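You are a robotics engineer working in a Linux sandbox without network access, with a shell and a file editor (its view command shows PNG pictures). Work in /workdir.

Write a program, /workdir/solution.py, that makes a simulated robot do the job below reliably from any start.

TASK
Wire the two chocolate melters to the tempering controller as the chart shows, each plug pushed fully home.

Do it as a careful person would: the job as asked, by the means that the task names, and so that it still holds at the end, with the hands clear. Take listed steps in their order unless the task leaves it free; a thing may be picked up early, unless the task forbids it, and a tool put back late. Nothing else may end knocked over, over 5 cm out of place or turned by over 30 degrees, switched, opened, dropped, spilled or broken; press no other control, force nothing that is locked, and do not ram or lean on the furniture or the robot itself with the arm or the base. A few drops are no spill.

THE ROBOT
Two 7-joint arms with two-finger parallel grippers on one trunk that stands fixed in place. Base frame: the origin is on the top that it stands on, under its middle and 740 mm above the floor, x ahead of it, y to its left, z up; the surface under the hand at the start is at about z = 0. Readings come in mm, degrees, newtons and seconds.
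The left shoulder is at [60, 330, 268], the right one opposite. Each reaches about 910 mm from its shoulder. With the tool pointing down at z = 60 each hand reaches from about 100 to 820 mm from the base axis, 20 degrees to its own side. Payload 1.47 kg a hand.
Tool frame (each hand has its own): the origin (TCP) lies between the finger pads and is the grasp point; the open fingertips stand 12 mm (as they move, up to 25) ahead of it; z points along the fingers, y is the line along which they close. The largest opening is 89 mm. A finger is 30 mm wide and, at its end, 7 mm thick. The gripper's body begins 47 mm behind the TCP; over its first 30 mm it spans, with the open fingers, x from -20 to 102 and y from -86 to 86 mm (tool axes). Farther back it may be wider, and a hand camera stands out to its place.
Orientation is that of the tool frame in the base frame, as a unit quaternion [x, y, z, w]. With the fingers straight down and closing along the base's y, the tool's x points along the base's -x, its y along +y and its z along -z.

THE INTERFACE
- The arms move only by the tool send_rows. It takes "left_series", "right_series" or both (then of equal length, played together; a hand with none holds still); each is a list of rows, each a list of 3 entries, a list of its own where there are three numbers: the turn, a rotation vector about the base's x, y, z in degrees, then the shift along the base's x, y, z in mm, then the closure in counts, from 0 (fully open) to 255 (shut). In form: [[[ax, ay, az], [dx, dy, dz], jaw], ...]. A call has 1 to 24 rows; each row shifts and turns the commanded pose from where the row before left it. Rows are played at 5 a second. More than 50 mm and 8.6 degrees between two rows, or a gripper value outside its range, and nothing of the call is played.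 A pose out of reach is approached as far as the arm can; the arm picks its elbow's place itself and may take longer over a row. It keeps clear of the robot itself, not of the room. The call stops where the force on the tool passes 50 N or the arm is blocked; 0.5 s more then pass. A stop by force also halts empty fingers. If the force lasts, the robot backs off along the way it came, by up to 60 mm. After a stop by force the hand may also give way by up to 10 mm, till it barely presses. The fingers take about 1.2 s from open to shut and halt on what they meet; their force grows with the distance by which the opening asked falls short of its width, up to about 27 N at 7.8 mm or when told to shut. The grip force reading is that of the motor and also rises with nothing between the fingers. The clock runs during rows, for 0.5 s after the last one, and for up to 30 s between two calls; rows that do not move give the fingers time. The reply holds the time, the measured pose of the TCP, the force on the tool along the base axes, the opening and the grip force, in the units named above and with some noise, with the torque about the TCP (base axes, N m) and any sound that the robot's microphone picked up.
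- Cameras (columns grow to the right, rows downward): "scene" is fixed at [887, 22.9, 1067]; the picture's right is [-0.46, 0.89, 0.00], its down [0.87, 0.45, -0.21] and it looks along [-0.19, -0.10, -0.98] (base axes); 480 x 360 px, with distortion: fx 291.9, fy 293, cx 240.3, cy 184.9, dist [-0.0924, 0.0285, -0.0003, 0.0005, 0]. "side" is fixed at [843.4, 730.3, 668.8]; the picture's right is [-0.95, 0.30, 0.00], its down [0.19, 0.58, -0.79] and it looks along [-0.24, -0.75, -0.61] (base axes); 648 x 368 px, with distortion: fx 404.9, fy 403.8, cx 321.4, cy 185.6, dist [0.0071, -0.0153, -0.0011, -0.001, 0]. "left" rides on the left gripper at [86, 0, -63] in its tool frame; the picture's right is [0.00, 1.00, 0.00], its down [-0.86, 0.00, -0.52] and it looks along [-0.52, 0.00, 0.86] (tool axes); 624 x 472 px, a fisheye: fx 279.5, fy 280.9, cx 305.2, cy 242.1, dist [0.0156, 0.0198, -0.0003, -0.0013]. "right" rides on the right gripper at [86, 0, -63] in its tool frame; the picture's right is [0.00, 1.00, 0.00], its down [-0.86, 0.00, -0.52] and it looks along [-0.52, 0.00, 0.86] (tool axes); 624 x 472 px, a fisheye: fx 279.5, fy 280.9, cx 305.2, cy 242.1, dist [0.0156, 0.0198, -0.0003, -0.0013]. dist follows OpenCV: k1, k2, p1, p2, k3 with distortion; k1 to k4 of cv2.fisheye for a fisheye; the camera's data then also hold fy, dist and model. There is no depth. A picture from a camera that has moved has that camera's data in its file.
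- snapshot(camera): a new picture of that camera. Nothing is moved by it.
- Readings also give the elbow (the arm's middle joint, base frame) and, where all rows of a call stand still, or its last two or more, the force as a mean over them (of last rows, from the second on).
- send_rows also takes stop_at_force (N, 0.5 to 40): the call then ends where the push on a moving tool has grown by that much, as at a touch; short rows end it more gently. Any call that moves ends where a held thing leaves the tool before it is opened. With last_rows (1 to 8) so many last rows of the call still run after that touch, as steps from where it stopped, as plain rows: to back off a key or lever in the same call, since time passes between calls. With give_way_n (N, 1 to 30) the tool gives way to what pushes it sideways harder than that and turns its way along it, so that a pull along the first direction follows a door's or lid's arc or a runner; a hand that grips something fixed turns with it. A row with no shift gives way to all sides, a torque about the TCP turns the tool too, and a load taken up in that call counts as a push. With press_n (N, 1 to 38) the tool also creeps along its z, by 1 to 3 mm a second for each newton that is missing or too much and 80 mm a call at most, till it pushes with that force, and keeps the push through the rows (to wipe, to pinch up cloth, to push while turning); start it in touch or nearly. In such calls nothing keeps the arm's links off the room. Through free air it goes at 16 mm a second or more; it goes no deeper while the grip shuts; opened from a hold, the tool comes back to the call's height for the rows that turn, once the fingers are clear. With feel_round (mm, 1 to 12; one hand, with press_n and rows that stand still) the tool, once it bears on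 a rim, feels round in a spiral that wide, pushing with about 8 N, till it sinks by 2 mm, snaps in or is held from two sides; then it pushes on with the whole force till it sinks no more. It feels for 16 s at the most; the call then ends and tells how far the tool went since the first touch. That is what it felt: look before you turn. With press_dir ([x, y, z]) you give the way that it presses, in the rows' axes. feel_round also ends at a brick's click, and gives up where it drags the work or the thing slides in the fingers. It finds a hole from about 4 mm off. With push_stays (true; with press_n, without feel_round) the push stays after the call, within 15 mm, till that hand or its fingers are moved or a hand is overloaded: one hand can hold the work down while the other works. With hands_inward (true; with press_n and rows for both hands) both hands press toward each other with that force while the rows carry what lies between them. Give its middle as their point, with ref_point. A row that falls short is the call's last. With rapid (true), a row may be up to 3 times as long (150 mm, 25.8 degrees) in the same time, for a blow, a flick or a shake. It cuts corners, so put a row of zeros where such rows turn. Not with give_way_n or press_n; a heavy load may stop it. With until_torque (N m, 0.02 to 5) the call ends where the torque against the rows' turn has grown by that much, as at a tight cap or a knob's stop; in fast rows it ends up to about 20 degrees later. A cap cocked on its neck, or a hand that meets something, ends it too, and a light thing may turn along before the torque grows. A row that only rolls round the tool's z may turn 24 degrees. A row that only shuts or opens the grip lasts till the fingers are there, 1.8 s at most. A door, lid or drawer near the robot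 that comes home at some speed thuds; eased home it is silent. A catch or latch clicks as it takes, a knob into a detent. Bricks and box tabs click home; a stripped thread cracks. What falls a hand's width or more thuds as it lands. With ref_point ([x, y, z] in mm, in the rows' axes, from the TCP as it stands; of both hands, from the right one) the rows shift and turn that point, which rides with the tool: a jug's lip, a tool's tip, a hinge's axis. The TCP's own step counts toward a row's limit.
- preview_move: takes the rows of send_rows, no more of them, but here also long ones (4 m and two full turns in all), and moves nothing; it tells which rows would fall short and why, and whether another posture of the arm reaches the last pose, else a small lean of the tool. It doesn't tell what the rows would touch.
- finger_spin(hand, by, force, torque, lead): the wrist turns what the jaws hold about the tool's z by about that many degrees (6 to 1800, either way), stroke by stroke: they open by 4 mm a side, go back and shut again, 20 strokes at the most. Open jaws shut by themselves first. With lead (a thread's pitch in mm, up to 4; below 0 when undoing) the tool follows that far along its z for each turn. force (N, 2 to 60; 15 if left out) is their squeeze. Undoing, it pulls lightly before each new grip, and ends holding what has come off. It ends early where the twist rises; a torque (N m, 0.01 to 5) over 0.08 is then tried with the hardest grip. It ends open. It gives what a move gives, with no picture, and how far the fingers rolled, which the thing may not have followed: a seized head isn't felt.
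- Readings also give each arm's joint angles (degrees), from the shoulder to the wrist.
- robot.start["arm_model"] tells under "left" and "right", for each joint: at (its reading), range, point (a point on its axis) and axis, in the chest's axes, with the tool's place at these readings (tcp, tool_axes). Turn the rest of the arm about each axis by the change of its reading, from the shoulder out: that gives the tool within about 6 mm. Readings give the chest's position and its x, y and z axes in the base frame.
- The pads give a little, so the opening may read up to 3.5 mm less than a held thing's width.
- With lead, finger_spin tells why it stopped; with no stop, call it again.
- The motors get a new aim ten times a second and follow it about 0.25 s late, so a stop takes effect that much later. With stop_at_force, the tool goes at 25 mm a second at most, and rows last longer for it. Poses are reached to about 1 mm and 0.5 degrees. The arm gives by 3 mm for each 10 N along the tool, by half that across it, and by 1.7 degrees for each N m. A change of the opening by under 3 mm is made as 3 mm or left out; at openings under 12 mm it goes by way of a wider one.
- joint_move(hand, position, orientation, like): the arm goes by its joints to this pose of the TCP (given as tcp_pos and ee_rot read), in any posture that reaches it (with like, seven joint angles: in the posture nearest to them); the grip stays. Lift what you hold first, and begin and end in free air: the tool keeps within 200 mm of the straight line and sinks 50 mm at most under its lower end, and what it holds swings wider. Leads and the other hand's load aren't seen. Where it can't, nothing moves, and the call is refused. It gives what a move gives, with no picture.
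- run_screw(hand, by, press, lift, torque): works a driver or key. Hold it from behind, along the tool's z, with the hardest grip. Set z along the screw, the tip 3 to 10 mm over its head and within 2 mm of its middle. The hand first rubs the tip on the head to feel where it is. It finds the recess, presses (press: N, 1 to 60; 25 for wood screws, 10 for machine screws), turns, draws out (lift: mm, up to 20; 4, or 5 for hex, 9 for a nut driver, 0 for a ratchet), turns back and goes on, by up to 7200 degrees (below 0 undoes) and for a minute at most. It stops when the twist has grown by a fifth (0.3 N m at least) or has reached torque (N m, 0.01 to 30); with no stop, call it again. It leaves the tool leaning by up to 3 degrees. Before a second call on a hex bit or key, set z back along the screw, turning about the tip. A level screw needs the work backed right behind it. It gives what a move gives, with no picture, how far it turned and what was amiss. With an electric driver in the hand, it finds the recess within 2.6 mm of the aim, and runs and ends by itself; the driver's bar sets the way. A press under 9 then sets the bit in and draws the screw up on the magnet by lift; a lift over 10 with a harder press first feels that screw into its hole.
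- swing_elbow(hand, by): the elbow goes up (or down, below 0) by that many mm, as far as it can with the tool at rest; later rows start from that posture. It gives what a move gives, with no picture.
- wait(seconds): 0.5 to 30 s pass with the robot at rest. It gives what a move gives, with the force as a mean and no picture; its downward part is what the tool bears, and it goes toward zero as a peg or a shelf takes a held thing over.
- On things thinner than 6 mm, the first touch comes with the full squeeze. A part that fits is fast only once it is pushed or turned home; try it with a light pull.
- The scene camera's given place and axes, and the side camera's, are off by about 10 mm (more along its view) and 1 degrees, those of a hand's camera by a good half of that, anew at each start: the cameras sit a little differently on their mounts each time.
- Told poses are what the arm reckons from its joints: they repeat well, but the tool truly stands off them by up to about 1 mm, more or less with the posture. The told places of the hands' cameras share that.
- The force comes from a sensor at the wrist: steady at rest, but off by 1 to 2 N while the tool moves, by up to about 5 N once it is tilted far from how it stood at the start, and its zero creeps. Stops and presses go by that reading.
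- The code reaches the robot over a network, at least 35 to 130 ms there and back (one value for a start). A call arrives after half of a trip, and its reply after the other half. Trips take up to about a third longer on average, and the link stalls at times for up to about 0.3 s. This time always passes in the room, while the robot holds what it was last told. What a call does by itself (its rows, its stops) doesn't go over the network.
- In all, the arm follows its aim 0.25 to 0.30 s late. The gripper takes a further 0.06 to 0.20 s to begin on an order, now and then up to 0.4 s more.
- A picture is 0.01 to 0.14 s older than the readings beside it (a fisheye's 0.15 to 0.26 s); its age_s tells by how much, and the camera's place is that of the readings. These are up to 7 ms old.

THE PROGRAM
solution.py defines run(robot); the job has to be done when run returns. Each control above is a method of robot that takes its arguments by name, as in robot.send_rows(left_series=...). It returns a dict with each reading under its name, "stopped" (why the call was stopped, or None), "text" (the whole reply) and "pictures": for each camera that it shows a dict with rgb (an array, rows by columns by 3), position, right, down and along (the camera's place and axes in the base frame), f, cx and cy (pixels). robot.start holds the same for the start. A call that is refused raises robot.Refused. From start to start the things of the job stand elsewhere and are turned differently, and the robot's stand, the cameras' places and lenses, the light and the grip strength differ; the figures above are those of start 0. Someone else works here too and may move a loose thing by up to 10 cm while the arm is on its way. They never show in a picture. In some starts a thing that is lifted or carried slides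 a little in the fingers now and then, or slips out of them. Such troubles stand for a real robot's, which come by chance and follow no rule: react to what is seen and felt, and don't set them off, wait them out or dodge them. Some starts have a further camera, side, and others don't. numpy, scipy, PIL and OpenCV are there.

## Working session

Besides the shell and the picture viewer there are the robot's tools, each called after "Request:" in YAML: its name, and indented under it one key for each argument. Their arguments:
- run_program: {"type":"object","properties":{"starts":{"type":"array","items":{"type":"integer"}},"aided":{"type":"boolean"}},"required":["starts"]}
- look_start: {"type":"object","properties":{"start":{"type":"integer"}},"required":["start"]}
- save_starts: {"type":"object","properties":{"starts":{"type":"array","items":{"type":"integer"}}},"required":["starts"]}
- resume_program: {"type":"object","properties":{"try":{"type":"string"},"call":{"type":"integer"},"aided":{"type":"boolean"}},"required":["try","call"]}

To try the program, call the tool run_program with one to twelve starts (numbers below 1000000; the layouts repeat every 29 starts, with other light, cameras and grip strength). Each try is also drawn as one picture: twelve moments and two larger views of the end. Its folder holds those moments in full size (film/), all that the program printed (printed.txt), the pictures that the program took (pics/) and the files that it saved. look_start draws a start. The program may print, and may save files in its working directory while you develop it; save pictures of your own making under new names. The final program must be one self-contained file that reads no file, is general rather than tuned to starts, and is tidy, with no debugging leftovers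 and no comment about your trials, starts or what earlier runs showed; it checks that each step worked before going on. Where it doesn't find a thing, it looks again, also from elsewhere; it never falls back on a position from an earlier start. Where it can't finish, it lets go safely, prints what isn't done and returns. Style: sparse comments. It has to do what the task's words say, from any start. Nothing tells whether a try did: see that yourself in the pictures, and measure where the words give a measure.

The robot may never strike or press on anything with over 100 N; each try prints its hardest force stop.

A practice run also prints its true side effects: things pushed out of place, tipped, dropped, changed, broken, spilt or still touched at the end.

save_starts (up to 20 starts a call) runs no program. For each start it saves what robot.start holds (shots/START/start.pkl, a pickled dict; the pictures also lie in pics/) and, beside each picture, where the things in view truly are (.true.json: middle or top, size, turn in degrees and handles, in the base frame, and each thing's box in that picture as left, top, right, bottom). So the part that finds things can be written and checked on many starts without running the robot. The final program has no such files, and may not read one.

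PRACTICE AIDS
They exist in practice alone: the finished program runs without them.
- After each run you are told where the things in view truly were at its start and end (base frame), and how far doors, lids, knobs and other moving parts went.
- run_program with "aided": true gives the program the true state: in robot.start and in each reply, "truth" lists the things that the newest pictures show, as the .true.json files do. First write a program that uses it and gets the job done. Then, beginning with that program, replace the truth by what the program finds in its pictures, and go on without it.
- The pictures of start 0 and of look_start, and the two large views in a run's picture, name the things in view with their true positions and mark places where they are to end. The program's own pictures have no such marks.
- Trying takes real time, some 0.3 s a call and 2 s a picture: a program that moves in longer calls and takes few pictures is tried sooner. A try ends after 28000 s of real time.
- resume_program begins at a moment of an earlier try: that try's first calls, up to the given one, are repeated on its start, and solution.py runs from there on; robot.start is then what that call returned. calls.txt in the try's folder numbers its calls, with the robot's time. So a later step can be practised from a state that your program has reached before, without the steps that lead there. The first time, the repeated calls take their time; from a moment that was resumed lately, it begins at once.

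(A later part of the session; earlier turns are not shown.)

```bash
cd /workdir; cat src/see.py
```

```text
# ---------------------------------------------------------------- the chart

def on_chart(along, drop):
    along, drop = np.broadcast_arrays(along, drop)
    lean = np.radians(CHART_LEAN)
    return np.stack([drop * np.sin(lean) - 63, along, 379 - drop * np.cos(lean)], -1)


def socket_colour(socket):
    return BOXES[socket[0]]["colours"][socket[1]]


def find_chart(views, guess=None):
    """Pose of the chart from its row of coloured dots, and how well it fits."""
    def score(poses):
        total = 0
        for socket, along in CHART_DOTS.items():
            line = on_chart(along + np.array([-2, 2, -2, 2, 0, 0]), CHART_DOT_DROP + np.array([-3, -3, 3, 3, 18, 34]))
            beside = on_chart(along + np.array([-13, 13, 0, 0]), CHART_DOT_DROP + np.array([0, 0, -12, -20]))
            for view in views:
                total = total + (view.tint(socket_colour(socket), place(line, poses)).mean(-1)
                                 - view.tint(socket_colour(socket), place(beside, poses)).mean(-1))
        return total / len(CHART_DOTS) / len(views)

    if guess is None:
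        poses = grid(np.arange(110, 380, 8), np.arange(-300, 301, 7), np.arange(-56, 57, 4)).reshape(-1, 3)
        guesses = poses[np.argsort(-score(poses))[:12]]
    else:
        guesses = [guess]
    return max((climb(score, pose, np.array([4, 4, 1.6]), 3) for pose in guesses), key=lambda found: found[1])


def read_chart(views, guess):
    """The pairs of sockets that the chart's lines join, and the strength of the faintest line."""
    poses = [find_chart([view], guess)[0] for view in views]

    def line(a, b):
        share = np.linspace(0, 1, 16)
        depths = np.arange(30, 130, 2.0)[:, None]
        u, w = CHART_DOTS[a], CHART_DOTS[b]
        path = np.hstack([on_chart(u, CHART_DOT_DROP + depths * share), on_chart(w, CHART_DOT_DROP + depths * share),
                          on_chart(u + (w - u) * np.linspace(0, 1, 40), CHART_DOT_DROP + depths)])
        near = path + grid([0], [-3, 0, 3], [-3, 0, 3]).reshape(-1, 1, 1, 3)
        tints = [view.tint(socket_colour(a), place(near, pose)).max(0) for view, pose in zip(views, poses)]
        return np.percentile(tints, 12, axis=-1).max()

    wiring, faintest = [], np.inf
    for colour in PLUGS:
        sockets = [socket for socket in CHART_DOTS if socket_colour(socket) == colour]
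        melters = [socket for socket in sockets if socket[0] != "controller"]
        ways = [list(zip(melters, order)) for order in itertools.permutations(sorted(set(sockets) - set(melters)))]
        strengths = [min(line(a, b) for a, b in way) for way in ways]
        wiring += ways[int(np.argmax(strengths))]
        faintest = min(faintest, max(strengths) - min(strengths))
    return wiring, faintest


# ---------------------------------------------------------------- the boxes

def socket_point(name, index):
    return np.array([BOXES[name]["depth"], BOXES[name]["sockets"][index], SOCKET_Z], float)


def box_block(name, pose):
    box = BOXES[name]
    return block(pose, [0, 0, box["height"] / 2], [box["depth"], box["width"], box["height"] / 2])


def face_circle(radius, degrees):
    angles = np.radians(degrees)
    return np.stack([0 * angles, np.cos(angles), np.sin(angles)], -1) * np.asarray(radius)[..., None]


def ring_strength(view, colour, centres):
    """Colour on the upper part of an upright ring, which no plug hides, against the colour round it."""
    on = view.tint(colour, centres[..., None, :] + face_circle(8.5, np.arange(-15, 200, 30)))
    off = view.tint(colour, centres[..., None, :] + face_circle(18.0, np.arange(0, 181, 30)))
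    return np.sort(on, -1)[..., :5].mean(-1) - off.mean(-1)


def find_boxes(views, known=None):
    """Rough poses of the boxes from their rows of coloured rings; those that are not seen are left out."""
    cells = grid(np.arange(380, 720, 2.0), np.arange(-620, 620, 2.0), [SOCKET_Z])[:, :, 0]
    maps = {colour: ndimage.maximum_filter(np.max([ring_strength(view, colour, cells) for view in views], 0), 3)
            for colour in PLUGS}
    maps = {colour: ndimage.uniform_filter(strength, 3) for colour, strength in maps.items()}
    found = {}
    for name, box in BOXES.items():
        best = (RING_SEEN, None)
        for yaw in np.arange(-44, 45, 2.0):
            steps = [np.rint(heading(yaw + 90)[:2] * (u - box["sockets"][0]) / 2).astype(int) for u in box["sockets"]]
            rings = np.array([np.roll(maps[c], -step, (0, 1)) for c, step in zip(box["colours"], steps)])
            score = (rings.mean(0) + rings.min(0)) / 2
            middles = cells[..., :2] - place(socket_point(name, 0), [0, 0, yaw])[:2]
            if known:
                score = score * (np.linalg.norm(middles - known[name][:2], axis=-1) < 140)
            cell = np.unravel_index(score.argmax(), score.shape)
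            if score[cell] > best[0]:
                best = score[cell], np.r_[middles[cell], yaw]
        if best[1] is not None:
            found[name] = best[1]
            for index, colour in enumerate(box["colours"]):
                maps[colour][np.linalg.norm(cells - place(socket_point(name, index), best[1]), axis=-1) < 30] = 0
    if not known and len(found) == 3:
        found = name_melters(views, found)
    return found


def name_melters(views, found):
    """The melter with the darker face is the dark one."""
    def brightness(name):
        spots = place(socket_point(name, 0) + grid([0], [-22, 22, 30], [-15, 0])[0].reshape(-1, 3), found[name])
        view = min(views, key=lambda v: np.linalg.norm(v.pos - spots[0]))
        return np.median(view.colours(spots))

    names = ["dark melter", "white melter"]
    named = {new: np.r_[place(socket_point(old, 0) - socket_point(new, 0), found[old])[:2], found[old][2]]
             for old, new in zip(sorted(names, key=brightness), names)}
    return {**found, **named}


def find_ring(view, colour, centre, yaw, reach):
    """The middle of a socket's ring in the picture, looked for within `reach` of a point; None if not clear."""
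    steps = np.arange(-reach, reach + 1, 1.5)
    centres = place(grid([0], steps, steps)[0] + [0, 0, centre[2]], [*centre[:2], yaw])
    strength = ndimage.uniform_filter(ring_strength(view, colour, centres), 3)
    if strength.max() < RING_SEEN or not view.sees(centre):
        return None
    centre = centres[np.unravel_index(strength.argmax(), strength.shape)]
    angles, radii = np.arange(0, 360, 6), np.arange(5, 21, 0.25)
    for _ in range(3):
        spokes = place(face_circle(radii, angles[:, None]), [0, 0, yaw]) + centre
        rgb = view.colours(spokes)
        inner = np.median(rgb[:30, (radii > 7) & (radii < 10)].reshape(-1, 3), 0)
        outer = np.median(rgb[:, (radii > 16) & (radii < 19)].reshape(-1, 3), 0)
        share = (rgb - outer) @ (inner - outer) / (np.sum((inner - outer) ** 2) + 1)
        edge = []
        for angle, s in zip(angles, share):
            hits = np.nonzero((s[10:-11] >= 0.5) & (s[11:-10] < 0.5))[0] + 10
            if len(hits) and abs(s[hits[0] - 10] - 1) < 0.35 and abs(s[hits[0] + 10]) < 0.3:
                i = hits[0]
                edge.append(face_circle(radii[i] + 0.25 * (s[i] - 0.5) / (s[i] - s[i + 1]), angle)[1:])
        if len(edge) < 22:
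            return None
        fit = least_squares(lambda x: np.r_[np.linalg.norm(edge - x[:2], axis=1) - x[2], x[2] - RING_RADIUS],
                            [0, 0, RING_RADIUS], loss="cauchy", f_scale=0.4)
        centre = centre + place([0, *fit.x[:2]], [0, 0, yaw])
    good = abs(fit.x[2] - RING_RADIUS) < 1.3 and np.median(np.abs(fit.fun)) < 0.6
    return view.project(centre) if good else None


def sight_rings(views, poses, reach):
    sightings = []
    for view, (name, pose) in itertools.product(views, poses.items()):
        for index, colour in enumerate(BOXES[name]["colours"]):
            centre = place(socket_point(name, index), pose)
            sight = view.pos - centre
            if np.linalg.norm(sight) < 430 and sight @ heading(pose[2]) > 0.25 * np.linalg.norm(sight):
                pixel = find_ring(view, colour, centre, pose[2], reach)
                if pixel is not None:
                    sightings.append((view, name, index, pixel))
    return sightings


def adjust(sightings, poses, cameras=()):
    """Fit the boxes' poses to the sightings of their rings, and the mounts of `cameras` (lists of views) too."""
    start = np.r_[np.ravel(list(poses.values())), np.zeros(6 * len(cameras))]
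    slack = np.r_[np.tile([40, 40, 8], len(poses)), np.tile([20, 20, 20, 2, 2, 2], len(cameras))]

    def unpack(x):
        mounts = x[3 * len(poses):].reshape(-1, 6)
        for views, mount in zip(cameras, mounts):
            for view in views:
                view.set_mount(mount)
        return dict(zip(poses, x[:3 * len(poses)].reshape(-1, 3))), mounts

    def errors(x):
        now = unpack(x)[0]
        return np.concatenate([view.project(place(socket_point(name, index), now[name])) - pixel
                               for view, name, index, pixel in sightings] + [(x - start) / slack])

    fit = least_squares(errors, least_squares(errors, start, loss="soft_l1").x, loss="cauchy", f_scale=1.0)
    return *unpack(fit.x), np.linalg.norm(fit.fun[:2 * len(sightings)].reshape(-1, 2), axis=1)


# ---------------------------------------------------------------- the leads

@dataclass(eq=False)
class Plug:
    """`pose` is that of the body's front, with x running back toward the cord."""
    colour: str
    pose: np.ndarray
    height: float
    quality: float = 1.0
    cord: np.ndarray = None     # its way from the tail on, in steps of 6 mm

    def at(self, back):
        return place(np.multiply.outer(back, [1.0, 0, 0]) + self.height * UP, self.pose)

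    def distance(self, points, front=0.0, rear=TAIL - 8):
        """From a stretch of the plug's axis, seen from above."""
        x, y, _ = np.moveaxis(place(points - self.at(0), [0, 0, -self.pose[2]]), -1, 0)
        return np.hypot(x - np.clip(x, front, rear), y)

    def crowding(self, cords, berth):
        """How much of other cords lies within `berth` of the plug and the beginning of its own cord."""
        return np.maximum(1 - self.distance(cords, -PLUGS[self.colour]["pin"], TAIL + 25) / berth, 0).sum()

    def along(self, back):
        """The point of the plug or its cord so far from the front, and the heading there."""
        if back <= TAIL:
            return self.at(back), self.pose[2]
        before, point, after = self.cord[int((back - TAIL) / 6) + np.array([-2, 0, 2])]
        return point, bearing(after - before)

    def moved(self, vec, back=0.0):
        """Where the plug comes to lie when a point of it, or of its cord, is pulled along the table."""
        if back <= TAIL:
            return Plug(self.colour, self.pose + [*vec[:2], 0], self.height)
        line = (self.along(back)[0] + vec - self.at(0))[:2]
        share = 1 - back / np.linalg.norm(line)
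        return Plug(self.colour, np.r_[self.pose[:2] + share * line, bearing(line)], self.height) if share > 0 else self


def fit_plug(view, colour, pose, height, step, rounds):
    """Fit the outline of a level plug to the picture."""
    r = PLUGS[colour]["radius"]
    sight = place(view.pos - [*pose[:2], height], [0, 0, -pose[2]])
    toward = sight * [0, 1, 1] / np.linalg.norm(sight[1:])
    across, back = np.cross([1, 0, 0], toward), np.array([1.0, 0, 0])
    band = max(1.2, 1.3 * np.linalg.norm(sight) / view.pic["f"])
    flanks = [(s * back + side * r * across, side * across) for s in (5, 9, 13, 17, 21, 24) for side in (-1, 1)]
    front = [(r * (np.sign(sight[0]) * np.cos(a) * toward + np.sin(a) * across), -back) for a in np.linspace(-1, 1, 7)]
    edge, outward = np.moveaxis(np.array(flanks + front), 1, 0)
    inside = np.vstack([edge - band * outward, np.outer([12, 20, 31, 35, 39, 43], back)]) + height * UP
    outside = np.vstack([edge + band * outward, np.outer([-5, -7, -9, -11, -13, -15], back) + front[3][0]])

    def score(poses):
        return (view.lead(colour, place(inside, poses)).mean(-1)
                - view.lead(colour, place(outside + height * UP, poses)).mean(-1))

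    return climb(score, pose, np.array([step, step, 2.5 * step]), rounds)


def refit_plug(view, colour, pose):
    """The plug that lies on the table near a guess; its quality is low for a mere tangle of cords."""
    r = PLUGS[colour]["radius"]
    pose, contrast = fit_plug(view, colour, pose, r, 1.4, 4)
    plug = Plug(colour, np.r_[pose[:2], wrap(pose[2])], r)
    body = view.lead(colour, place(grid(np.arange(3, BODY - 2), np.linspace(-0.6, 0.6, 5) * r, [r]), pose))
    ahead = view.lead(colour, place(grid(np.arange(-16, -5), np.linspace(-1, 1, 9) * r, [r]), pose)).max(1).mean()
    level = max(0.6, np.percentile(body, 90))
    plug.quality = contrast / level * (body > 0.55 * level).mean() * (1 - 0.35 * ahead)
    return plug


def find_plugs(view, colour, blocks, centre, reach):
    """Plugs that lie on the table within `reach` of a point, clear of the blocks."""
    r, steps = PLUGS[colour]["radius"], np.arange(-reach, reach, 1.0)
    cells = grid(centre[0] + steps, centre[1] + steps, [r])[:, :, 0]
    top = view.lead(colour, cells) * view.sees(cells) * (cells[..., 0] > 330)
    top *= np.linalg.norm(cells[..., :2] - centre[:2], axis=-1) < reach
    solid = top > np.maximum(0.6 * ndimage.maximum_filter(top, 15), 0.4)
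    thickness = ndimage.distance_transform_edt(ndimage.binary_closing(solid, np.ones((3, 3))))
    thickness = ndimage.gaussian_filter(thickness, 1.0)
    thick = thickness > 0.6 * r
    cells, thickness = cells[thick], thickness[thick] * ~view.hidden(cells[thick], blocks)
    plugs = []
    while thickness.any():
        middle = cells[thickness.argmax()]
        thickness[np.linalg.norm(cells - middle, axis=-1) < 11] = 0
        guesses = [np.r_[(middle - heading(yaw) * 14)[:2], yaw] for yaw in range(-180, 180, 24)]
        pose = max((fit_plug(view, colour, guess, r, 2.4, 1) for guess in guesses), key=lambda fit: fit[1])[0]
        plug = refit_plug(view, colour, pose)
        if plug.quality > PLUG_SEEN and view.sees(plug.at(np.array([-8, TAIL + 8]))).all():
            plugs.append(plug)
            thickness[plug.distance(cells) < r + 1] = 0
    return distinct(plugs)


def distinct(plugs, merit=lambda plug: plug.quality):
    kept = []
    for plug in sorted(plugs, key=merit, reverse=True):
        if all(other.distance(plug.at(BODY / 2)) > 7 for other in kept):
            kept.append(plug)
    return kept


def trace_cord(view, plug, length):
    """Beam search along a cord from its plug. Yields the length so far, and the cost and path of each try."""
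    ends = view.onto_level(plug.at(np.array([TAIL - 6, TAIL])), CORD_Z)
    paths, yaws = ends[None, 1:], np.arctan2(*(ends[1] - ends[0])[1::-1])[None]
    costs, bends = np.zeros(1), np.zeros(1)
    turns = np.radians([-30, -20, -12, -6, 0, 6, 12, 20, 30])
    for done in range(6, length, 6):
        old, bend = np.repeat(np.arange(len(costs)), len(turns)), np.tile(turns, len(costs))
        yaws = yaws[old] + bend
        step = 6 * np.c_[np.cos(yaws), np.sin(yaws), 0 * yaws]
        points = paths[old, -1] + step
        colour = (view.lead(plug.colour, points) + view.lead(plug.colour, points - step / 2)) / 2
        miss = np.where(view.sees(points), np.clip(1 - colour / 0.8, 0, 1) ** 2, 0.5)
        costs = costs[old] + miss + 2.0 * bend ** 2 + 1.0 * (bend - bends[old]) ** 2
        order = np.argsort(costs)
        keys = np.rint(np.c_[points[:, :2] / 1.5, yaws / 0.15])[order] @ [1e7, 1e3, 1]
        keep = order[np.sort(np.unique(keys, return_index=True)[1])[:500]]
        paths = np.concatenate([paths[old[keep]], points[keep, None]], 1)
        yaws, bends, costs = yaws[keep], bend[keep], costs[keep]
        yield done, costs, paths


def links(view, plug, others):
    """For each of the others: how poorly the picture shows a cord of the right length to it, and that cord's way."""
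    tails = [view.onto_level(other.at(np.array([TAIL + 6, TAIL])), CORD_Z) for other in others]
    for done, costs, paths in trace_cord(view, plug, int(CORD_LENGTH) + 60):
        if done <= 130:
            best = [(NO_LINK, paths[costs.argmin()])] * len(others)
            continue
        for k, tail in enumerate(tails):
            astray = (np.linalg.norm(paths[:, -2:] - tail, axis=-1) ** 2).mean(1) / 25
            totals = costs + astray + ((done - CORD_LENGTH) / 22) ** 2
            if totals.min() < best[k][0]:
                best[k] = totals.min(), paths[totals.argmin()]
    return best


def lead_points(views, colour, blocks):
    """Points on the leads of a colour, each from the view most nearly above it; the other views give its height."""
    steps, heights, found = np.arange(-330, 331, 2.0), np.arange(CORD_Z, 64, 1.5), []
    for k, view in enumerate(views):
        spots = grid(view.pos[0] + steps, view.pos[1] + steps, [CORD_Z]).reshape(-1, 3)
        spots = spots[view.sees_past_fingers(spots) & (view.lead(colour, spots) > 0.45) & (spots[:, 0] > 400)]
        columns = view.onto_level(spots[~view.hidden(spots, blocks)], heights[:, None, None])
        support = sum(other.lead(colour, columns) * other.sees_past_fingers(columns) for other in views)
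        points = columns[(support - heights[:, None] / 300).argmax(0), np.arange(columns.shape[1])]
        ranges = [np.linalg.norm((points - other.pos)[:, :2], axis=1) + 999 * ~other.sees_past_fingers(points)
                  for other in views]
        found.append(points[np.argmin(ranges, 0) == k])
    return np.vstack(found)


def split_cords(views, plug, mate, blocks):
    """The way of a plug's own cord, as far as it can be followed, and points on all the rest of the leads."""
    near = sorted(views, key=lambda view: np.linalg.norm((view.pos - plug.at(TAIL))[:2]))[:4]
    _, cord, view = min((links(view, plug, [mate or plug])[0] + (view,) for view in near), key=lambda link: link[0])
    cord = cord[:42]
    lost = ndimage.maximum_filter1d(view.lead(plug.colour, cord), 5) < 0.4
    cord = cord[:max(lost.argmax() - 2, 1)] if lost.any() else cord
    clouds = {colour: lead_points(views, colour, blocks) for colour in PLUGS}
    points = np.vstack([clouds.pop(plug.colour), cord[0]])
    astray = cdist(view.onto_level(points, CORD_Z), cord)
    body = plug.distance(view.onto_level(points, plug.height), 2, TAIL - 4) < PLUGS[plug.colour]["radius"] + 3.5
    heights = ndimage.uniform_filter1d(ndimage.median_filter(points[astray.argmin(0), 2], 9), 5)
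    return view.onto_level(cord, heights[:, None]), np.vstack([points[~body & (astray.min(1) > 6.5)], *clouds.values()])


def standing_out(view, seat):
    """How far a plug stands out of its socket, by the step at the rear of its body; None if none is seen there."""
    r = PLUGS[seat.colour]["radius"]
    sight = place(view.pos - seat.at(BODY), [0, 0, -seat.pose[2]]) * [0, 1, 1]
    toward = sight / np.linalg.norm(sight)
    across = np.cross([1, 0, 0], toward)
    backs, sides = np.arange(BODY - 12, BODY + 24, 0.5), np.arange(-r - 3, r + 3.1, 0.5)
    points = np.multiply.outer(backs, [1, 0, 0])[:, None] + np.outer(sides, across) - 0.5 * r * toward
    widths = 0.5 * view.lead(seat.colour, place(points + seat.height * UP, seat.pose)).sum(1)
    body = np.median(widths[:14])
    if not 1.4 * r < body < 2.7 * r or widths[14:].min() > 0.82 * body:
        return None
    return backs[14 + np.argmax(widths[14:] < 0.82 * body)] - BODY
```

```bash
cd /workdir; cat src/job.py
```

```text
# ---------------------------------------------------------------- planning

@dataclass(frozen=True)
class Grip:
    """How a hand takes a plug: how far behind its front, with what lean, how far turned off its axis,
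    and how far it then rolls about that axis toward its own shoulder."""
    hand: Hand
    back: float = 23.0
    lean: float = 3.0
    skew: float = 0.0
    roll: float = 0.0

    def pose(self, plug):
        lean = np.radians(self.lean)
        tips = plug.height - PLUGS[plug.colour]["radius"] + 1.3
        z = tips + FINGER_REACH * np.cos(lean) + FINGER_HALF_WIDTH * abs(np.sin(lean))
        point, yaw = plug.along(self.back)
        return np.r_[point[:2], z], tool_down(yaw + self.skew, self.lean)

    def lifted(self, plug, height=CARRY_Z):
        p, R = self.pose(plug)
        return p + (height - plug.height) * UP, R

    def way_down(self, plug):
        p, R = self.pose(plug)
        above = p - 80 * R[:, 2]
        way = [(above + 80 * UP, R), (above, R), (p, R)]
        return way if self.hand.room.hand_gap([(above, R)]) < 40 else way[1:]

    def rolled(self, plug, height=SOCKET_Z):
        p, R = self.pose(plug)
        spin = turn(-heading(plug.pose[2]) * np.radians(self.roll) * self.hand.outward)
        return plug.at(0) + spin @ (p - plug.at(0)) + (height - plug.height) * UP, spin @ R

    def behind(self, plug):
        """Fingers round the boot of a plug in a socket, to push on the rear of its body."""
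        p, R = self.rolled(plug)
        return p + (BODY + FINGER_HALF_WIDTH + 2 - self.back) * heading(plug.pose[2]) + 8 * R[:, 2], R

    def tip(self, plug):
        """The end of the gripped plug's pin, in the tool's frame."""
        p, R = self.pose(plug)
        return (plug.at(-PLUGS[plug.colour]["pin"]) - p) @ R

    def opening(self, plug):
        skew = np.radians(self.skew)
        return 12 + 2 * PLUGS[plug.colour]["radius"] / abs(np.cos(skew)) + 2 * FINGER_HALF_WIDTH * abs(np.tan(skew))

    def meets(self, cords, plug):
        """Which points of other cords lie under or between the fingers on their way down."""
        p, R = self.pose(plug)
        x, y, _ = np.abs((cords - p) @ R).T
        return (x < FINGER_HALF_WIDTH + 2) & (y < self.opening(plug) / 2 + 8)

    def is_clean(self, cords, plug):
        return np.count_nonzero(self.meets(cords, plug)) <= 5


@dataclass
class Plan:
    """A grip and the postures to start it from, best first. The plug goes to the socket, or is let go at `end`."""
    grip: Grip
    postures: np.ndarray
    gap: float
    end: tuple = None
    dragged: bool = False


@dataclass
class Record:
    """What has been tried for one socket: the grips that failed, and where its plug was laid on the way."""
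    turns: int = 0
    failed: list = field(default_factory=list)
    laid: list = field(default_factory=list)


class Planner:
    """Finds grips and postures for bringing a plug into one socket; what has been tried before counts against."""

    def __init__(self, scene, socket, record):
        self.scene, self.socket, self.room = scene, socket, scene.room
        self.failed, self.laid = record.failed, record.laid
        self.holds = {hand: self.find_holds(hand) for hand in scene.hands}
        upright = itertools.starmap(Grip, itertools.product(scene.hands, (23, 29, 18), (3, 10, -8)))
        self.grips = self.rank(replace(grip, roll=roll) for grip in upright for roll in self.rolls(grip))
        self.fits, self.reaches = {}, {}

    def rolls(self, grip):
        """A few rolls to try, and the least one that takes the hand past the box next to the socket's."""
        clear = (roll for roll in sorted(range(-30, 31, 2), key=abs)
                 if self.room.hand_gap(self.way_in(replace(grip, roll=roll))) > 2.5)
        return dict.fromkeys((0, 18, -15, 30, -28, next(clear, 0)))

    def rank(self, grips, back=23):
        costs = [(1.5 * abs(grip.back - back) + 0.8 * abs(grip.lean - 3) + abs(grip.roll) / 2
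                  + abs(wrap(2 * grip.skew)) / 2 + 35 * (abs(grip.skew) > 90) + 15 * self.failed.count(grip), grip)
                 for grip in grips]
        return sorted(costs, key=lambda entry: entry[0])

    def find_holds(self, hand):
        """Postures in which shut fingers press on the box behind the socket: above it, on it, their gap and cost."""
        name, index = self.socket
        box, pose, found = BOXES[name], self.scene.boxes[name], [(np.zeros((0, 7)),) * 2 + (np.zeros(0),) * 2]
        for offset, roll, spin in itertools.product((0, -35, 35, -70, 70), (0, 20, 40), (0, 90, 180)):
            along = box["sockets"][index] + offset
            R = turn(heading(pose[2]) * np.radians(-hand.outward * roll)) @ tool_down(pose[2] + spin * hand.outward)
            corner = np.abs(R[2, :2]) @ [FINGER_HALF_WIDTH, 7]
            p = place([-box["rim"], along, box["height"] + corner], pose) - FINGER_REACH * R[:, 2]
            body = p + HAND_POINTS[HAND_POINTS[:, 2] < -10] @ R.T
            if abs(along) < box["width"] - 25 and block_gaps(body, self.room.boxes).min() > 8:
                postures = hand.arm.postures(p + 60 * UP, R, hand.q)
                above, down, gaps = hand.follow(postures, [(p + 60 * UP, R), (p, R)], hand.room_gap)
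                costs = np.full(len(gaps), abs(offset) / 12 + roll / 20)
                found.append([part[::1 + len(gaps) // 8] for part in (above, down, gaps, costs)])
        return [np.concatenate(part) for part in zip(*found)]

    def hold_gaps(self, hand, Q):
        """The room that each hold of the other hand has, for each posture of this one."""
        above, down, gaps, _ = self.holds[hand.other]
        return np.minimum(np.minimum(hand.arm_gaps(Q, above), hand.arm_gaps(Q, down)), gaps)

    def way_in(self, grip):
        """Over the other leads, down in front of the socket, and home."""
        pin = PLUGS[socket_colour(self.socket)]["pin"]
        return [grip.rolled(self.scene.seat(self.socket, out), height)
                for out, height in ((pin + 24, CARRY_Z), (pin + 9, SOCKET_Z), (0, SOCKET_Z))]

    def fits_socket(self, grip):
        if grip not in self.fits:
            hand, way = grip.hand, self.way_in(grip)
            self.fits[grip] = False
            if len(self.holds[hand.other][0]) and self.room.hand_gap(way) > 2:
                end = hand.follow(hand.arm.postures(*way[1], hand.q), way[1:], hand.room_gap)[1]
                self.fits[grip] = len(end) and self.hold_gaps(hand, end).max() > LEAST_GAP
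        return self.fits[grip]

    def carry(self, grip, plug, end):
        """The way of a plug from the table to a pose, round any corner of a box; None if there is none."""
        start = grip.lifted(plug)
        if self.room.hand_gap([grip.pose(plug), start], grip.tip(plug)) < 3:
            return None
        via = (start[0] + end[0]) / 2 + 70 * heading(self.scene.seat(self.socket).pose[2])
        ways = [start, end], [start, (via, turn(turn_between(start[1], end[1]) / 2) @ start[1]), end]
        return next((way for way in ways if self.room.hand_gap(way, grip.tip(plug)) > 3), None)

    def best_grip(self, path_of):
        """The best grip and postures for a path that ends at the socket; the plain grip wins if it has room."""
        best = (-np.inf, None)
        for cost, grip in self.grips:
            if best[0] > 42 - cost:
                break
            hand, path = grip.hand, self.fits_socket(grip) and path_of(grip)
            if not path:
                continue
            Q, end, gaps = hand.follow(hand.arm.postures(*path[0], hand.q), path, hand.room_gap)
            if len(Q):
                holds = self.hold_gaps(hand, end)
                hold = (worth(holds) - self.holds[hand.other][3]).argmax(1)
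                gaps = np.minimum(gaps, holds[np.arange(len(Q)), hold])
                merits = hand.merit(Q, gaps) + hand.merit(end, gaps) - cost - self.holds[hand.other][3][hold]
                order = [k for k in np.argsort(-merits) if gaps[k] > LEAST_GAP]
                if order and merits[order[0]] > best[0]:
                    best = merits[order[0]], Plan(grip, Q[order], gaps[order[0]])
        return best[1]

    def takes(self, grip, plug):
        """The postures over a plug from which the hand gets down to it, the roomiest first, and their gaps."""
        key, hand, path = (replace(grip, roll=0), plug), grip.hand, grip.way_down(plug)
        if key not in self.reaches:
            Q, gaps = np.zeros((0, 7)), np.zeros(0)
            if hand.arm.may_reach(*path[-1]) and self.room.hand_gap(path) > 4:
                Q, _, gaps = hand.follow(hand.arm.postures(*path[0], hand.q), path, hand.room_gap)
            self.reaches[key] = Q, gaps
        return self.reaches[key]

    def insertion(self, plug, cords):
        def path_of(grip):
            if grip.is_clean(cords, plug) and len(self.takes(grip, plug)[0]):
                way_in = self.way_in(grip)
                carry = self.carry(grip, plug, way_in[0])
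                return carry and grip.way_down(plug) + carry + way_in[1:]

        return self.best_grip(path_of)

    def second_push(self):
        def path_of(grip):
            p, R = grip.behind(self.scene.seat(self.socket, 7))
            return [(p + 140 * UP, R), (p, R), grip.behind(self.scene.seat(self.socket))]

        return self.best_grip(path_of)

    def in_cord_reach(self, point, used=TAIL):
        """Whether a point of the lead, so far from its loose plug's front, can get there from a seated mate."""
        mate = self.scene.mate(self.socket)
        span = np.linalg.norm(point - self.scene.seat(mate).at(TAIL))
        return mate not in self.scene.entered or span < 0.7 * (CORD_LENGTH + TAIL - used)

    def spot_cost(self, spot, cords):
        """A good place for a plug is clear of cords and boxes and lies before the socket, facing it."""
        seat = self.scene.seat(self.socket)
        out, along, _ = place(spot.at(0) - seat.at(0), [0, 0, -seat.pose[2]])
        askew, used = abs(wrap(spot.pose[2] - seat.pose[2])), sum(spot.distance(point) < 25 for point in self.laid)
        return spot.crowding(cords, 30) + np.hypot(2 * (out - 50), along) / 33 + askew / 17 + 2 * used

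    def spots(self, cords):
        """Places on the table to lay the plug, the best first."""
        seat = self.scene.seat(self.socket)
        poses = place(grid(np.arange(-15, 190, 20), np.arange(-240, 241, 20), [0]).reshape(-1, 3), seat.pose)
        spots = [Plug(seat.colour, np.r_[pose[:2], seat.pose[2] + yaw], PLUGS[seat.colour]["radius"])
                 for pose in poses for yaw in (0, -35, 35, -70, 70, 180)]
        return sorted((spot for spot in spots if self.box_gap(spot) > 30 and self.in_cord_reach(spot.at(TAIL))),
                      key=lambda spot: self.spot_cost(spot, cords))

    def box_gap(self, plug):
        return block_gaps(plug.at(np.array([0, 20, 55])), self.room.boxes).min()

    def table_grips(self, plug):
        hands = sorted(self.scene.hands, key=lambda hand: -hand.outward * plug.pose[1])
        ways = itertools.product((3, -8, 18, -18, 30, -30, -45), (0, -20, 20, -40, 40), (0, 180), (14, 26, 4, -3))
        return self.rank((Grip(hand, back, lean, skew + flip) for lean, skew, flip, back in ways for hand in hands), 14)

    def shift(self, plug, cords, spots, least, serves=bool):
        """A way to lay an awkward plug on a spot that serves. Taken askew, it comes to lie along the fingers."""
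        for _, grip in self.table_grips(plug):
            if not (grip.is_clean(cords, plug) and (self.takes(grip, plug)[1] > least).any()):
                continue
            hand = grip.hand
            for spot, lean in itertools.product(spots, dict.fromkeys((grip.lean, 3, -8, -18))):
                laying = replace(grip, lean=lean, skew=180 * round(grip.skew / 180))
                p, R = laying.pose(spot)
                down = p + 22 * abs(np.sin(np.radians(grip.lean - lean))) * UP, R
                carry = (serves(spot) and (self.takes(laying, spot)[1] > least).any() and self.room.hand_gap([down]) > 8
                         and self.carry(grip, plug, (down[0] + (CARRY_Z - spot.height) * UP, R)))
                if carry:
                    path = grip.way_down(plug) + carry + [down]
                    Q, _, gaps = hand.follow(self.takes(grip, plug)[0], path, hand.room_gap)
                    if (gaps > least).any():
                        return Plan(grip, Q[np.argsort(-hand.merit(Q, gaps))], gaps.max(), down)
        return None

    def drag(self, plug, cords):
        """A way to pull a plug that cannot be taken cleanly to a better place, by its cord or by its body."""
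        def grip_cost(grip):
            return (np.count_nonzero(grip.meets(cords, plug)) + abs(grip.lean - 3) / 4 + abs(wrap(2 * grip.skew)) / 8
                    + grip.back / 20 + 2 * max(plug.along(grip.back)[0][2] - 8, 0)
                    + 10 * sum(bad.back == grip.back for bad in self.failed if bad))

        def pull_cost(grip, offset):
            end = plug.moved(offset, grip.back)
            met = np.any([grip.meets(cords - offset * share, plug) for share in np.linspace(0, 1, 6)], 0)
            idle = np.linalg.norm(end.at(0) - plug.at(0)) < 25
            return (self.spot_cost(end, cords) + max(70 - self.box_gap(end), 0) / 2 + np.linalg.norm(offset) / 30
                    + np.count_nonzero(met & (cords[:, 2] > 8)) / 3 + 60 * idle)

        backs = TAIL + 6 * np.arange(3, len(plug.cord) - 2, 3)
        on_cord = [Grip(*way) for way in itertools.product(self.scene.hands, backs, (3, -15, 18, -30, 30), (0, 180))]
        grips = sorted([grip for _, grip in self.table_grips(plug)] + on_cord, key=grip_cost)
        grips = itertools.islice((grip for grip in grips if len(self.takes(grip, plug)[0])), 25)
        offsets = [length * heading(yaw) for length in (40, 70, 100, 140) for yaw in range(0, 360, 30)]
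        costs = {grip: grip_cost(grip) - worth(self.takes(grip, plug)[1].max()) / 2 for grip in grips}
        ways = sorted(itertools.product(costs, offsets), key=lambda way: costs[way[0]] + pull_cost(*way))
        for least, (grip, offset) in [(GOOD_GAP, way) for way in ways[:100]] + [(LEAST_GAP, way) for way in ways]:
            hand, (p, R) = grip.hand, grip.pose(plug)
            pull = [(p, R), (p + offset, R)]
            if self.in_cord_reach(p + offset, grip.back) and self.room.hand_gap(pull) > 4:
                Q, _, gaps = hand.follow(self.takes(grip, plug)[0], grip.way_down(plug) + pull, hand.room_gap)
                if (gaps > least).any():
                    return Plan(grip, Q[np.argsort(-hand.merit(Q, gaps))], gaps.max(), pull[1], dragged=True)
        return None

    def plan(self, plug, cords):
        """Straight to the socket if that has room; else to a spot from which it has, or at least nearer to one."""
        @functools.cache
        def onward_gap(spot):
            onward = self.insertion(spot, cords)
            return onward.gap if onward else 0

        direct = self.insertion(plug, cords)
< truncated lines 279-310 >
...----------------------- the job

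class Job:
    def __init__(self, robot):
        self.link, self.room = Link(robot), Room()
        self.hands = left, right = [Hand(self.link, self.room, side) for side in ("left", "right")]
        left.other, right.other = right, left
        self.scene = Scene(self.hands, self.room)
        self.records = collections.defaultdict(Record)
        self.socket, self.grip = None, None

    def run(self):
        for hand in self.hands:
            hand.go(np.r_[hand.pos[:2] + [40, 0], 470])
        self.scene.get_bearings()
        while True:
            self.scene.survey()
            self.socket, self.grip = self.next_socket(), None
            if self.socket is None:
                return
            record = self.records[self.socket]
            record.turns += 1
            debug("==", self.socket, self.link.state["time_s"])  #DBG
            planner = Planner(self.scene, self.socket, record)
            try:
                if self.socket in self.scene.entered:
                    self.push_again(planner)
                else:
                    self.move_plug(planner)
            except Trouble as trouble:
                print("%s, socket %d: %s" % (self.socket[0], self.socket[1] + 1, trouble))
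                record.failed.append(self.grip)
                self.let_go()

    def next_socket(self):
        """Finish what is begun; else take the lead whose plugs the loops of the others would lie on."""
        scene = self.scene

        def covers(lead, other):
            ends = np.array([scene.seat(socket).at(TAIL) for socket in lead])
            radius, yaw = np.linalg.norm(ends[1] - ends[0]) / 2, scene.boxes["controller"][2]
            loop = block([*ends.mean(0)[:2], yaw], [0, 0, 0], [CORD_LENGTH / 2 - 0.57 * radius, radius, 99])
            return sum(np.clip(1 - block_gaps(scene.plugs[socket].at(BODY), [loop]) / 70, 0, 1)
                       for socket in other if scene.plugs.get(socket))

        def rank(entry):
            lead, socket, mate = entry
            others = [other for other in scene.leads if other != lead and not set(other) <= scene.entered]
            span = np.linalg.norm(scene.seat(socket).at(0) - scene.plugs[mate].at(0)) if scene.plugs.get(mate) else 0
            failures = len(self.records[socket].failed)
            return (failures // 3, socket not in scene.entered, self.socket not in lead,
                    mate not in scene.entered, sum(covers(lead, other) - covers(other, lead) for other in others),
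                    failures // 2, socket != self.socket, -span)

        wanted = [(lead, socket, mate) for lead in scene.leads for socket, mate in (lead, lead[::-1])
                  if socket not in scene.home & scene.entered and self.records[socket].turns < MOST_TURNS
                  and (socket in scene.entered or scene.plugs.get(socket))]
        return min(wanted, key=rank)[1] if wanted else None

    def move_plug(self, planner):
        """Bring the socket's plug home, or to a better place to take it from."""
        scene = self.scene
        plug, cords = scene.cords_round(self.socket)
        if plug.crowding(cords, 45) > 2:
            scene.plugs[self.socket] = scene.look_down_on(plug)
            plug, cords = scene.cords_round(self.socket)
        plan = planner.plan(plug, cords)
        if plan is None:
            raise Trouble("the %s plug cannot be reached" % plug.colour)
        grip, hand = self.begin(plan, plan.grip.opening(plug))
        debug_plan(self, plan, plug, cords)  #DBG
        hand.move(*grip.way_down(plug)[-2], stop_at_force=8)
        if grip.back <= TAIL:
            plug = scene.look_again(hand, plug)
        pull = min(5 + len(planner.failed), 9)
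        if plan.dragged:
            planner.failed.append(grip)     # so that another drag, if one is needed, is a different one
            self.drag(plug, plan.end[0], pull)
        else:
            self.carry(planner, plug, cords, plan.end, pull)
        if plan.end:
            planner.laid.append(plan.end[0])

    def drag(self, plug, end, pull):
        hand = self.grip.hand
        self.close_on(plug, 6)
        debug("  dragging", hand.width, hand.pos)  #DBG
        if hand.width < 1:
            raise Trouble("the fingers closed on nothing")
        hand.go(hand.pos + 6 * UP)
        hand.go(end + 6 * UP, mm=5, stop_at_force=pull)
        self.lay_down(np.r_[hand.pos[:2], end[2]], hand.rot)

    def carry(self, planner, plug, cords, end, pull):
        grip, hand = self.grip, self.grip.hand
        self.close_on(plug, 3.5)
        if not self.holds_plug(hand):
            self.scene.doubted.append(plug)
            raise Trouble("the fingers closed to %.1f mm, not on the plug alone" % hand.width)
        over = (end[0] + (CARRY_Z - plug.height) * UP, end[1]) if end else planner.way_in(grip)[0]
        slid, way = planner.slide(grip, plug, cords, over)
        debug("  slide", place(slid.at(0) - plug.at(0), [0, 0, -plug.pose[2]])[:2], plug.crowding(cords, 14), slid.crowding(cords, 14), len(way))  #DBG
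        if (slid.pose != plug.pose).any():
            hand.move(*grip.lifted(plug, plug.height + 5))
            hand.move(*grip.lifted(slid, plug.height + 5), mm=5, stop_at_force=pull)
        try:
            for pose in way:
                hand.move(*pose, mm=10, stop_at_force=pull)
            if end:
                self.lay_down(*end)
            else:
                self.insert(planner)
        except Trouble:
            self.give_back(slid, cords)
            raise

    def begin(self, plan, opening):
        self.grip, hand = plan.grip, plan.grip.hand
        self.scene.park(hand.other)
        hand.set_opening(opening)
        hand.travel(plan.postures)
        return self.grip, hand

    def close_on(self, plug, leeway):
        """Go down, at most `leeway` short of the table, and shut the fingers. For a cord, feel for the table."""
        hand, (p, R) = self.grip.hand, self.grip.pose(plug)
        hand.move(p - 32 * R[:, 2], R, mm=10, stop_at_force=8)
        if hand.go(p - 4 * UP * (self.grip.back > TAIL), R, mm=5, stop_at_force=6):
            if hand.pos[2] > p[2] + leeway:
                raise Trouble("the fingers met something over the plug")
            hand.go(hand.pos + 0.7 * UP)
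        hand.set_opening(0)
        hand.rest()

    def holds_plug(self, hand):
        return hand.jaw == 255 and -3 < hand.width - 2 * PLUGS[socket_colour(self.socket)]["radius"] < 1.5

    def lay_down(self, p, R):
        hand = self.grip.hand
        hand.go(p + UP, R, mm=5, stop_at_force=4)
        hand.set_opening(hand.width + 12)
        hand.rise()

    def give_back(self, plug, cords):
        """After a failed try, lay a plug that is still in the hand on a clear place on the way back."""
        grip, hand = self.grip, self.grip.hand
        self.lift_holder(hand.other)
        if self.socket in self.scene.entered or not self.holds_plug(hand):
            return
        seat = self.scene.seat(self.socket)
        if np.linalg.norm(hand.pos - grip.rolled(seat)[0]) < 35:
            hand.go(hand.pos + 20 * heading(seat.pose[2]), mm=5, stop_at_force=15)
            hand.go(hand.pos + (CARRY_Z - SOCKET_Z) * UP, mm=10, stop_at_force=5)
        yaw = bearing(hand.rot[:, 0]) - grip.skew
        here = np.r_[(hand.pos - grip.back * heading(yaw))[:2], plug.pose[2] + wrap(yaw - plug.pose[2])]
        spots = [Plug(plug.colour, pose, plug.height) for pose in np.linspace(here, plug.pose, 12)[2:]]
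        spots = [spot for spot in spots[:-1] if self.room.hand_gap([grip.pose(spot)], grip.tip(spot)) > 8] + spots[-1:]
        spot = min(spots, key=lambda spot: spot.crowding(cords, 26) + np.linalg.norm((spot.pose - here)[:2]) / 20)
        hand.go(*grip.lifted(spot), mm=10, stop_at_force=6)
        self.lay_down(np.r_[hand.pos[:2], grip.pose(spot)[0][2]], hand.rot)

    def insert(self, planner):
        hand, seat = self.grip.hand, self.scene.seat(self.socket)
        _, ready, home = planner.way_in(self.grip)
        hand.move(*ready, mm=10, stop_at_force=6)
        self.hold_box(hand.other, planner)
        hand.tare()
        self.link.snapped = False
        self.scene.home.discard(self.socket)
        self.find_hole(hand, seat, ready, home[0])
        self.scene.begun.add(self.socket)
        if self.push(hand, home[0], 5) < 5 and not self.link.snapped:
            raise Trouble("the plug gave way in the fingers")
        self.scene.entered.add(self.socket)
        if not self.link.snapped:
            self.push_from_behind(hand)
        self.leave(hand)

    def push_again(self, planner):
        plan = planner.second_push()
        if plan is None:
            raise Trouble("the plug in the socket cannot be reached")
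        grip, hand = self.begin(plan, 26)
        p, R = grip.behind(self.scene.seat(self.socket, 7))
        hand.move(p, R, mm=10, stop_at_force=5)
        self.hold_box(hand.other, planner)
        hand.tare()
        self.link.snapped = False
        self.push_from_behind(hand)
        self.leave(hand)

    def hold_box(self, hand, planner):
        above, _, _, costs = planner.holds[hand]
        gaps = planner.hold_gaps(hand.other, hand.other.q[None])[0]
        if gaps.max() < LEAST_GAP:
            raise Trouble("there is no room to hold the box")
        merits = np.where(gaps >= LEAST_GAP, hand.merit(above, gaps) - costs, -np.inf)
        debug("  hold", gaps[merits.argmax()].round(), gaps.max().round(), costs[merits.argmax()])  #DBG
        hand.set_opening(0)
        hand.travel(above[np.argsort(-merits)[:np.isfinite(merits).sum()]])
        top = hand.pos - 60 * UP
        hand.move(top + 7 * UP, mm=10, stop_at_force=8)
        hand.tare()
        if not hand.go(top - 7 * UP, mm=1.2, stop_at_force=4):
            raise Trouble("the box is not under the holding hand")
        for _ in range(12):
            if hand.force[2] > HOLD_FORCE - 5:
                return
            self.link.bear({hand: HOLD_FORCE * UP})
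        raise Trouble("the box could not be held")

    def find_hole(self, hand, seat, ready, home):
        """Bring the pin into the socket's hole, feeling round for it where it meets the face."""
        out, pin = heading(seat.pose[2]), PLUGS[seat.colour]["pin"]
        side = np.cross(UP, out)
        for offset in (0 * UP, 5 * UP, -5 * UP, 5 * side, -5 * side):
            if offset.any():
                hand.go(hand.pos + 10 * out, mm=5)
                hand.go(ready[0] + offset, ready[1], mm=5)
                hand.rest()
            if not self.holds_plug(hand):
                raise Trouble("the plug slipped out of the fingers")
            hand.go(home + offset - 3 * out, ready[1], mm=3, stop_at_force=3)
            touch = (hand.pos - home) @ out
            debug("  touch", touch, pin)  #DBG
            if self.link.snapped or touch < pin - 4:
                return
            hand.rest(3, press_n=6, press_dir=(-out).tolist(), feel_round=7)
            left = (hand.pos - home) @ out
            debug("  felt", left, place(hand.pos - home, [0, 0, -seat.pose[2]]))  #DBG
            if self.link.snapped or left < min(touch - 2.5, pin) or left < min(touch - 1.8, pin - 2.8):
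                return
        raise Trouble("the socket's hole was not found")

    def push(self, hand, home, overrun):
        """Push straight in against the other hand, on past the snap to the stop; tells the most force before it."""
        out, most = heading(self.scene.seat(self.socket).pose[2]), 0.0
        for step in range(30):
            push, left = hand.force @ out, (hand.pos - home) @ out
            if self.link.snapped:
                enough, deepest = np.clip(most + 5, SEATING_PUSH, FULL_PUSH), -overrun - 4
            else:
                enough, deepest, most = FULL_PUSH, -overrun, max(most, push)
            if push > enough or left < deepest:
                break
            astray = hand.pos - home - left * out
            righting = np.clip(astray * [1, 1, 2.2], [-4, -4, -9], [4, 4, 9])
            wanted = 8 if abs(astray[2]) > 2.8 and step < 4 else min(push + 8, FULL_PUSH + 4)
            if self.link.bear({hand: wanted * out + righting, hand.other: HOLD_FORCE * UP - 0.45 * push * out}):
                break
        debug("  pushed", self.link.snapped, most, push, left, hand.force, hand.other.force)  #DBG
        for _ in range(5):
            if np.linalg.norm(hand.force) < 3.5:
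                break
            self.link.bear({hand: 0 * UP, hand.other: HOLD_FORCE * UP}, 25)
        return most

    def push_from_behind(self, hand):
        """Where the plug slides in the fingers, take it by its boot and push on the rear of its body."""
        plug, out = PLUGS[socket_colour(self.socket)], 7
        for _ in range(4):
            boot = self.grip.behind(self.scene.seat(self.socket, out))
            if not hand.has_room(*boot):
                raise Trouble("there is no room behind the plug")
            hand.set_opening(26)
            hand.go(*boot, mm=5, stop_at_force=6)
            hand.set_opening(0)
            hand.rest()
            debug("  boot", out, hand.width)  #DBG
            if plug["cord"] + 1.5 < hand.width < 2 * plug["radius"] - 2:
                break
            out += 5 if hand.width > plug["radius"] else -5
        else:
            raise Trouble("the plug's boot was not found")
        if self.push(hand, self.grip.behind(self.scene.seat(self.socket))[0], 12) < FULL_PUSH and not self.link.snapped:
            raise Trouble("the plug did not go home")

    def leave(self, hand):
        self.scene.home.add(self.socket)
        hand.set_opening(26)
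        hand.go(hand.pos + 4 * heading(self.scene.seat(self.socket).pose[2]) + 12 * UP, mm=7)
        self.lift_holder(hand.other)
        hand.rise()

    def lift_holder(self, hand):
        if hand.pos[2] < CLEAR_Z and hand.jaw == 255:
            hand.go(hand.pos + 65 * UP, mm=20)
            with contextlib.suppress(Trouble):
                self.scene.park(hand)

    def let_go(self):
        """Free both hands, without letting anything fall, and take them up."""
        if self.grip:
            hand = self.grip.hand
            self.lift_holder(hand.other)
            if hand.jaw == 255 and hand.width > 1 and self.socket not in self.scene.entered:
                hand.go(np.r_[hand.pos[:2], min(hand.pos[2], 33)], mm=5, stop_at_force=4)
            hand.set_opening(max(26, hand.width + 12))
            hand.rise()


def run(robot):
    job = Job(robot)
    debug_start(job)  #DBG
    try:
        job.run()
    except Trouble as trouble:
        print("Stopped:", trouble)
    if not job.scene.leads:
        print("Not done: nothing is wired.")
    for name, index in itertools.chain(*job.scene.leads):
        if (name, index) not in job.scene.home & job.scene.entered:
            print("Not done: no plug is home in socket %d of the %s." % (index + 1, name))
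    debug_end(job)  #DBG
```

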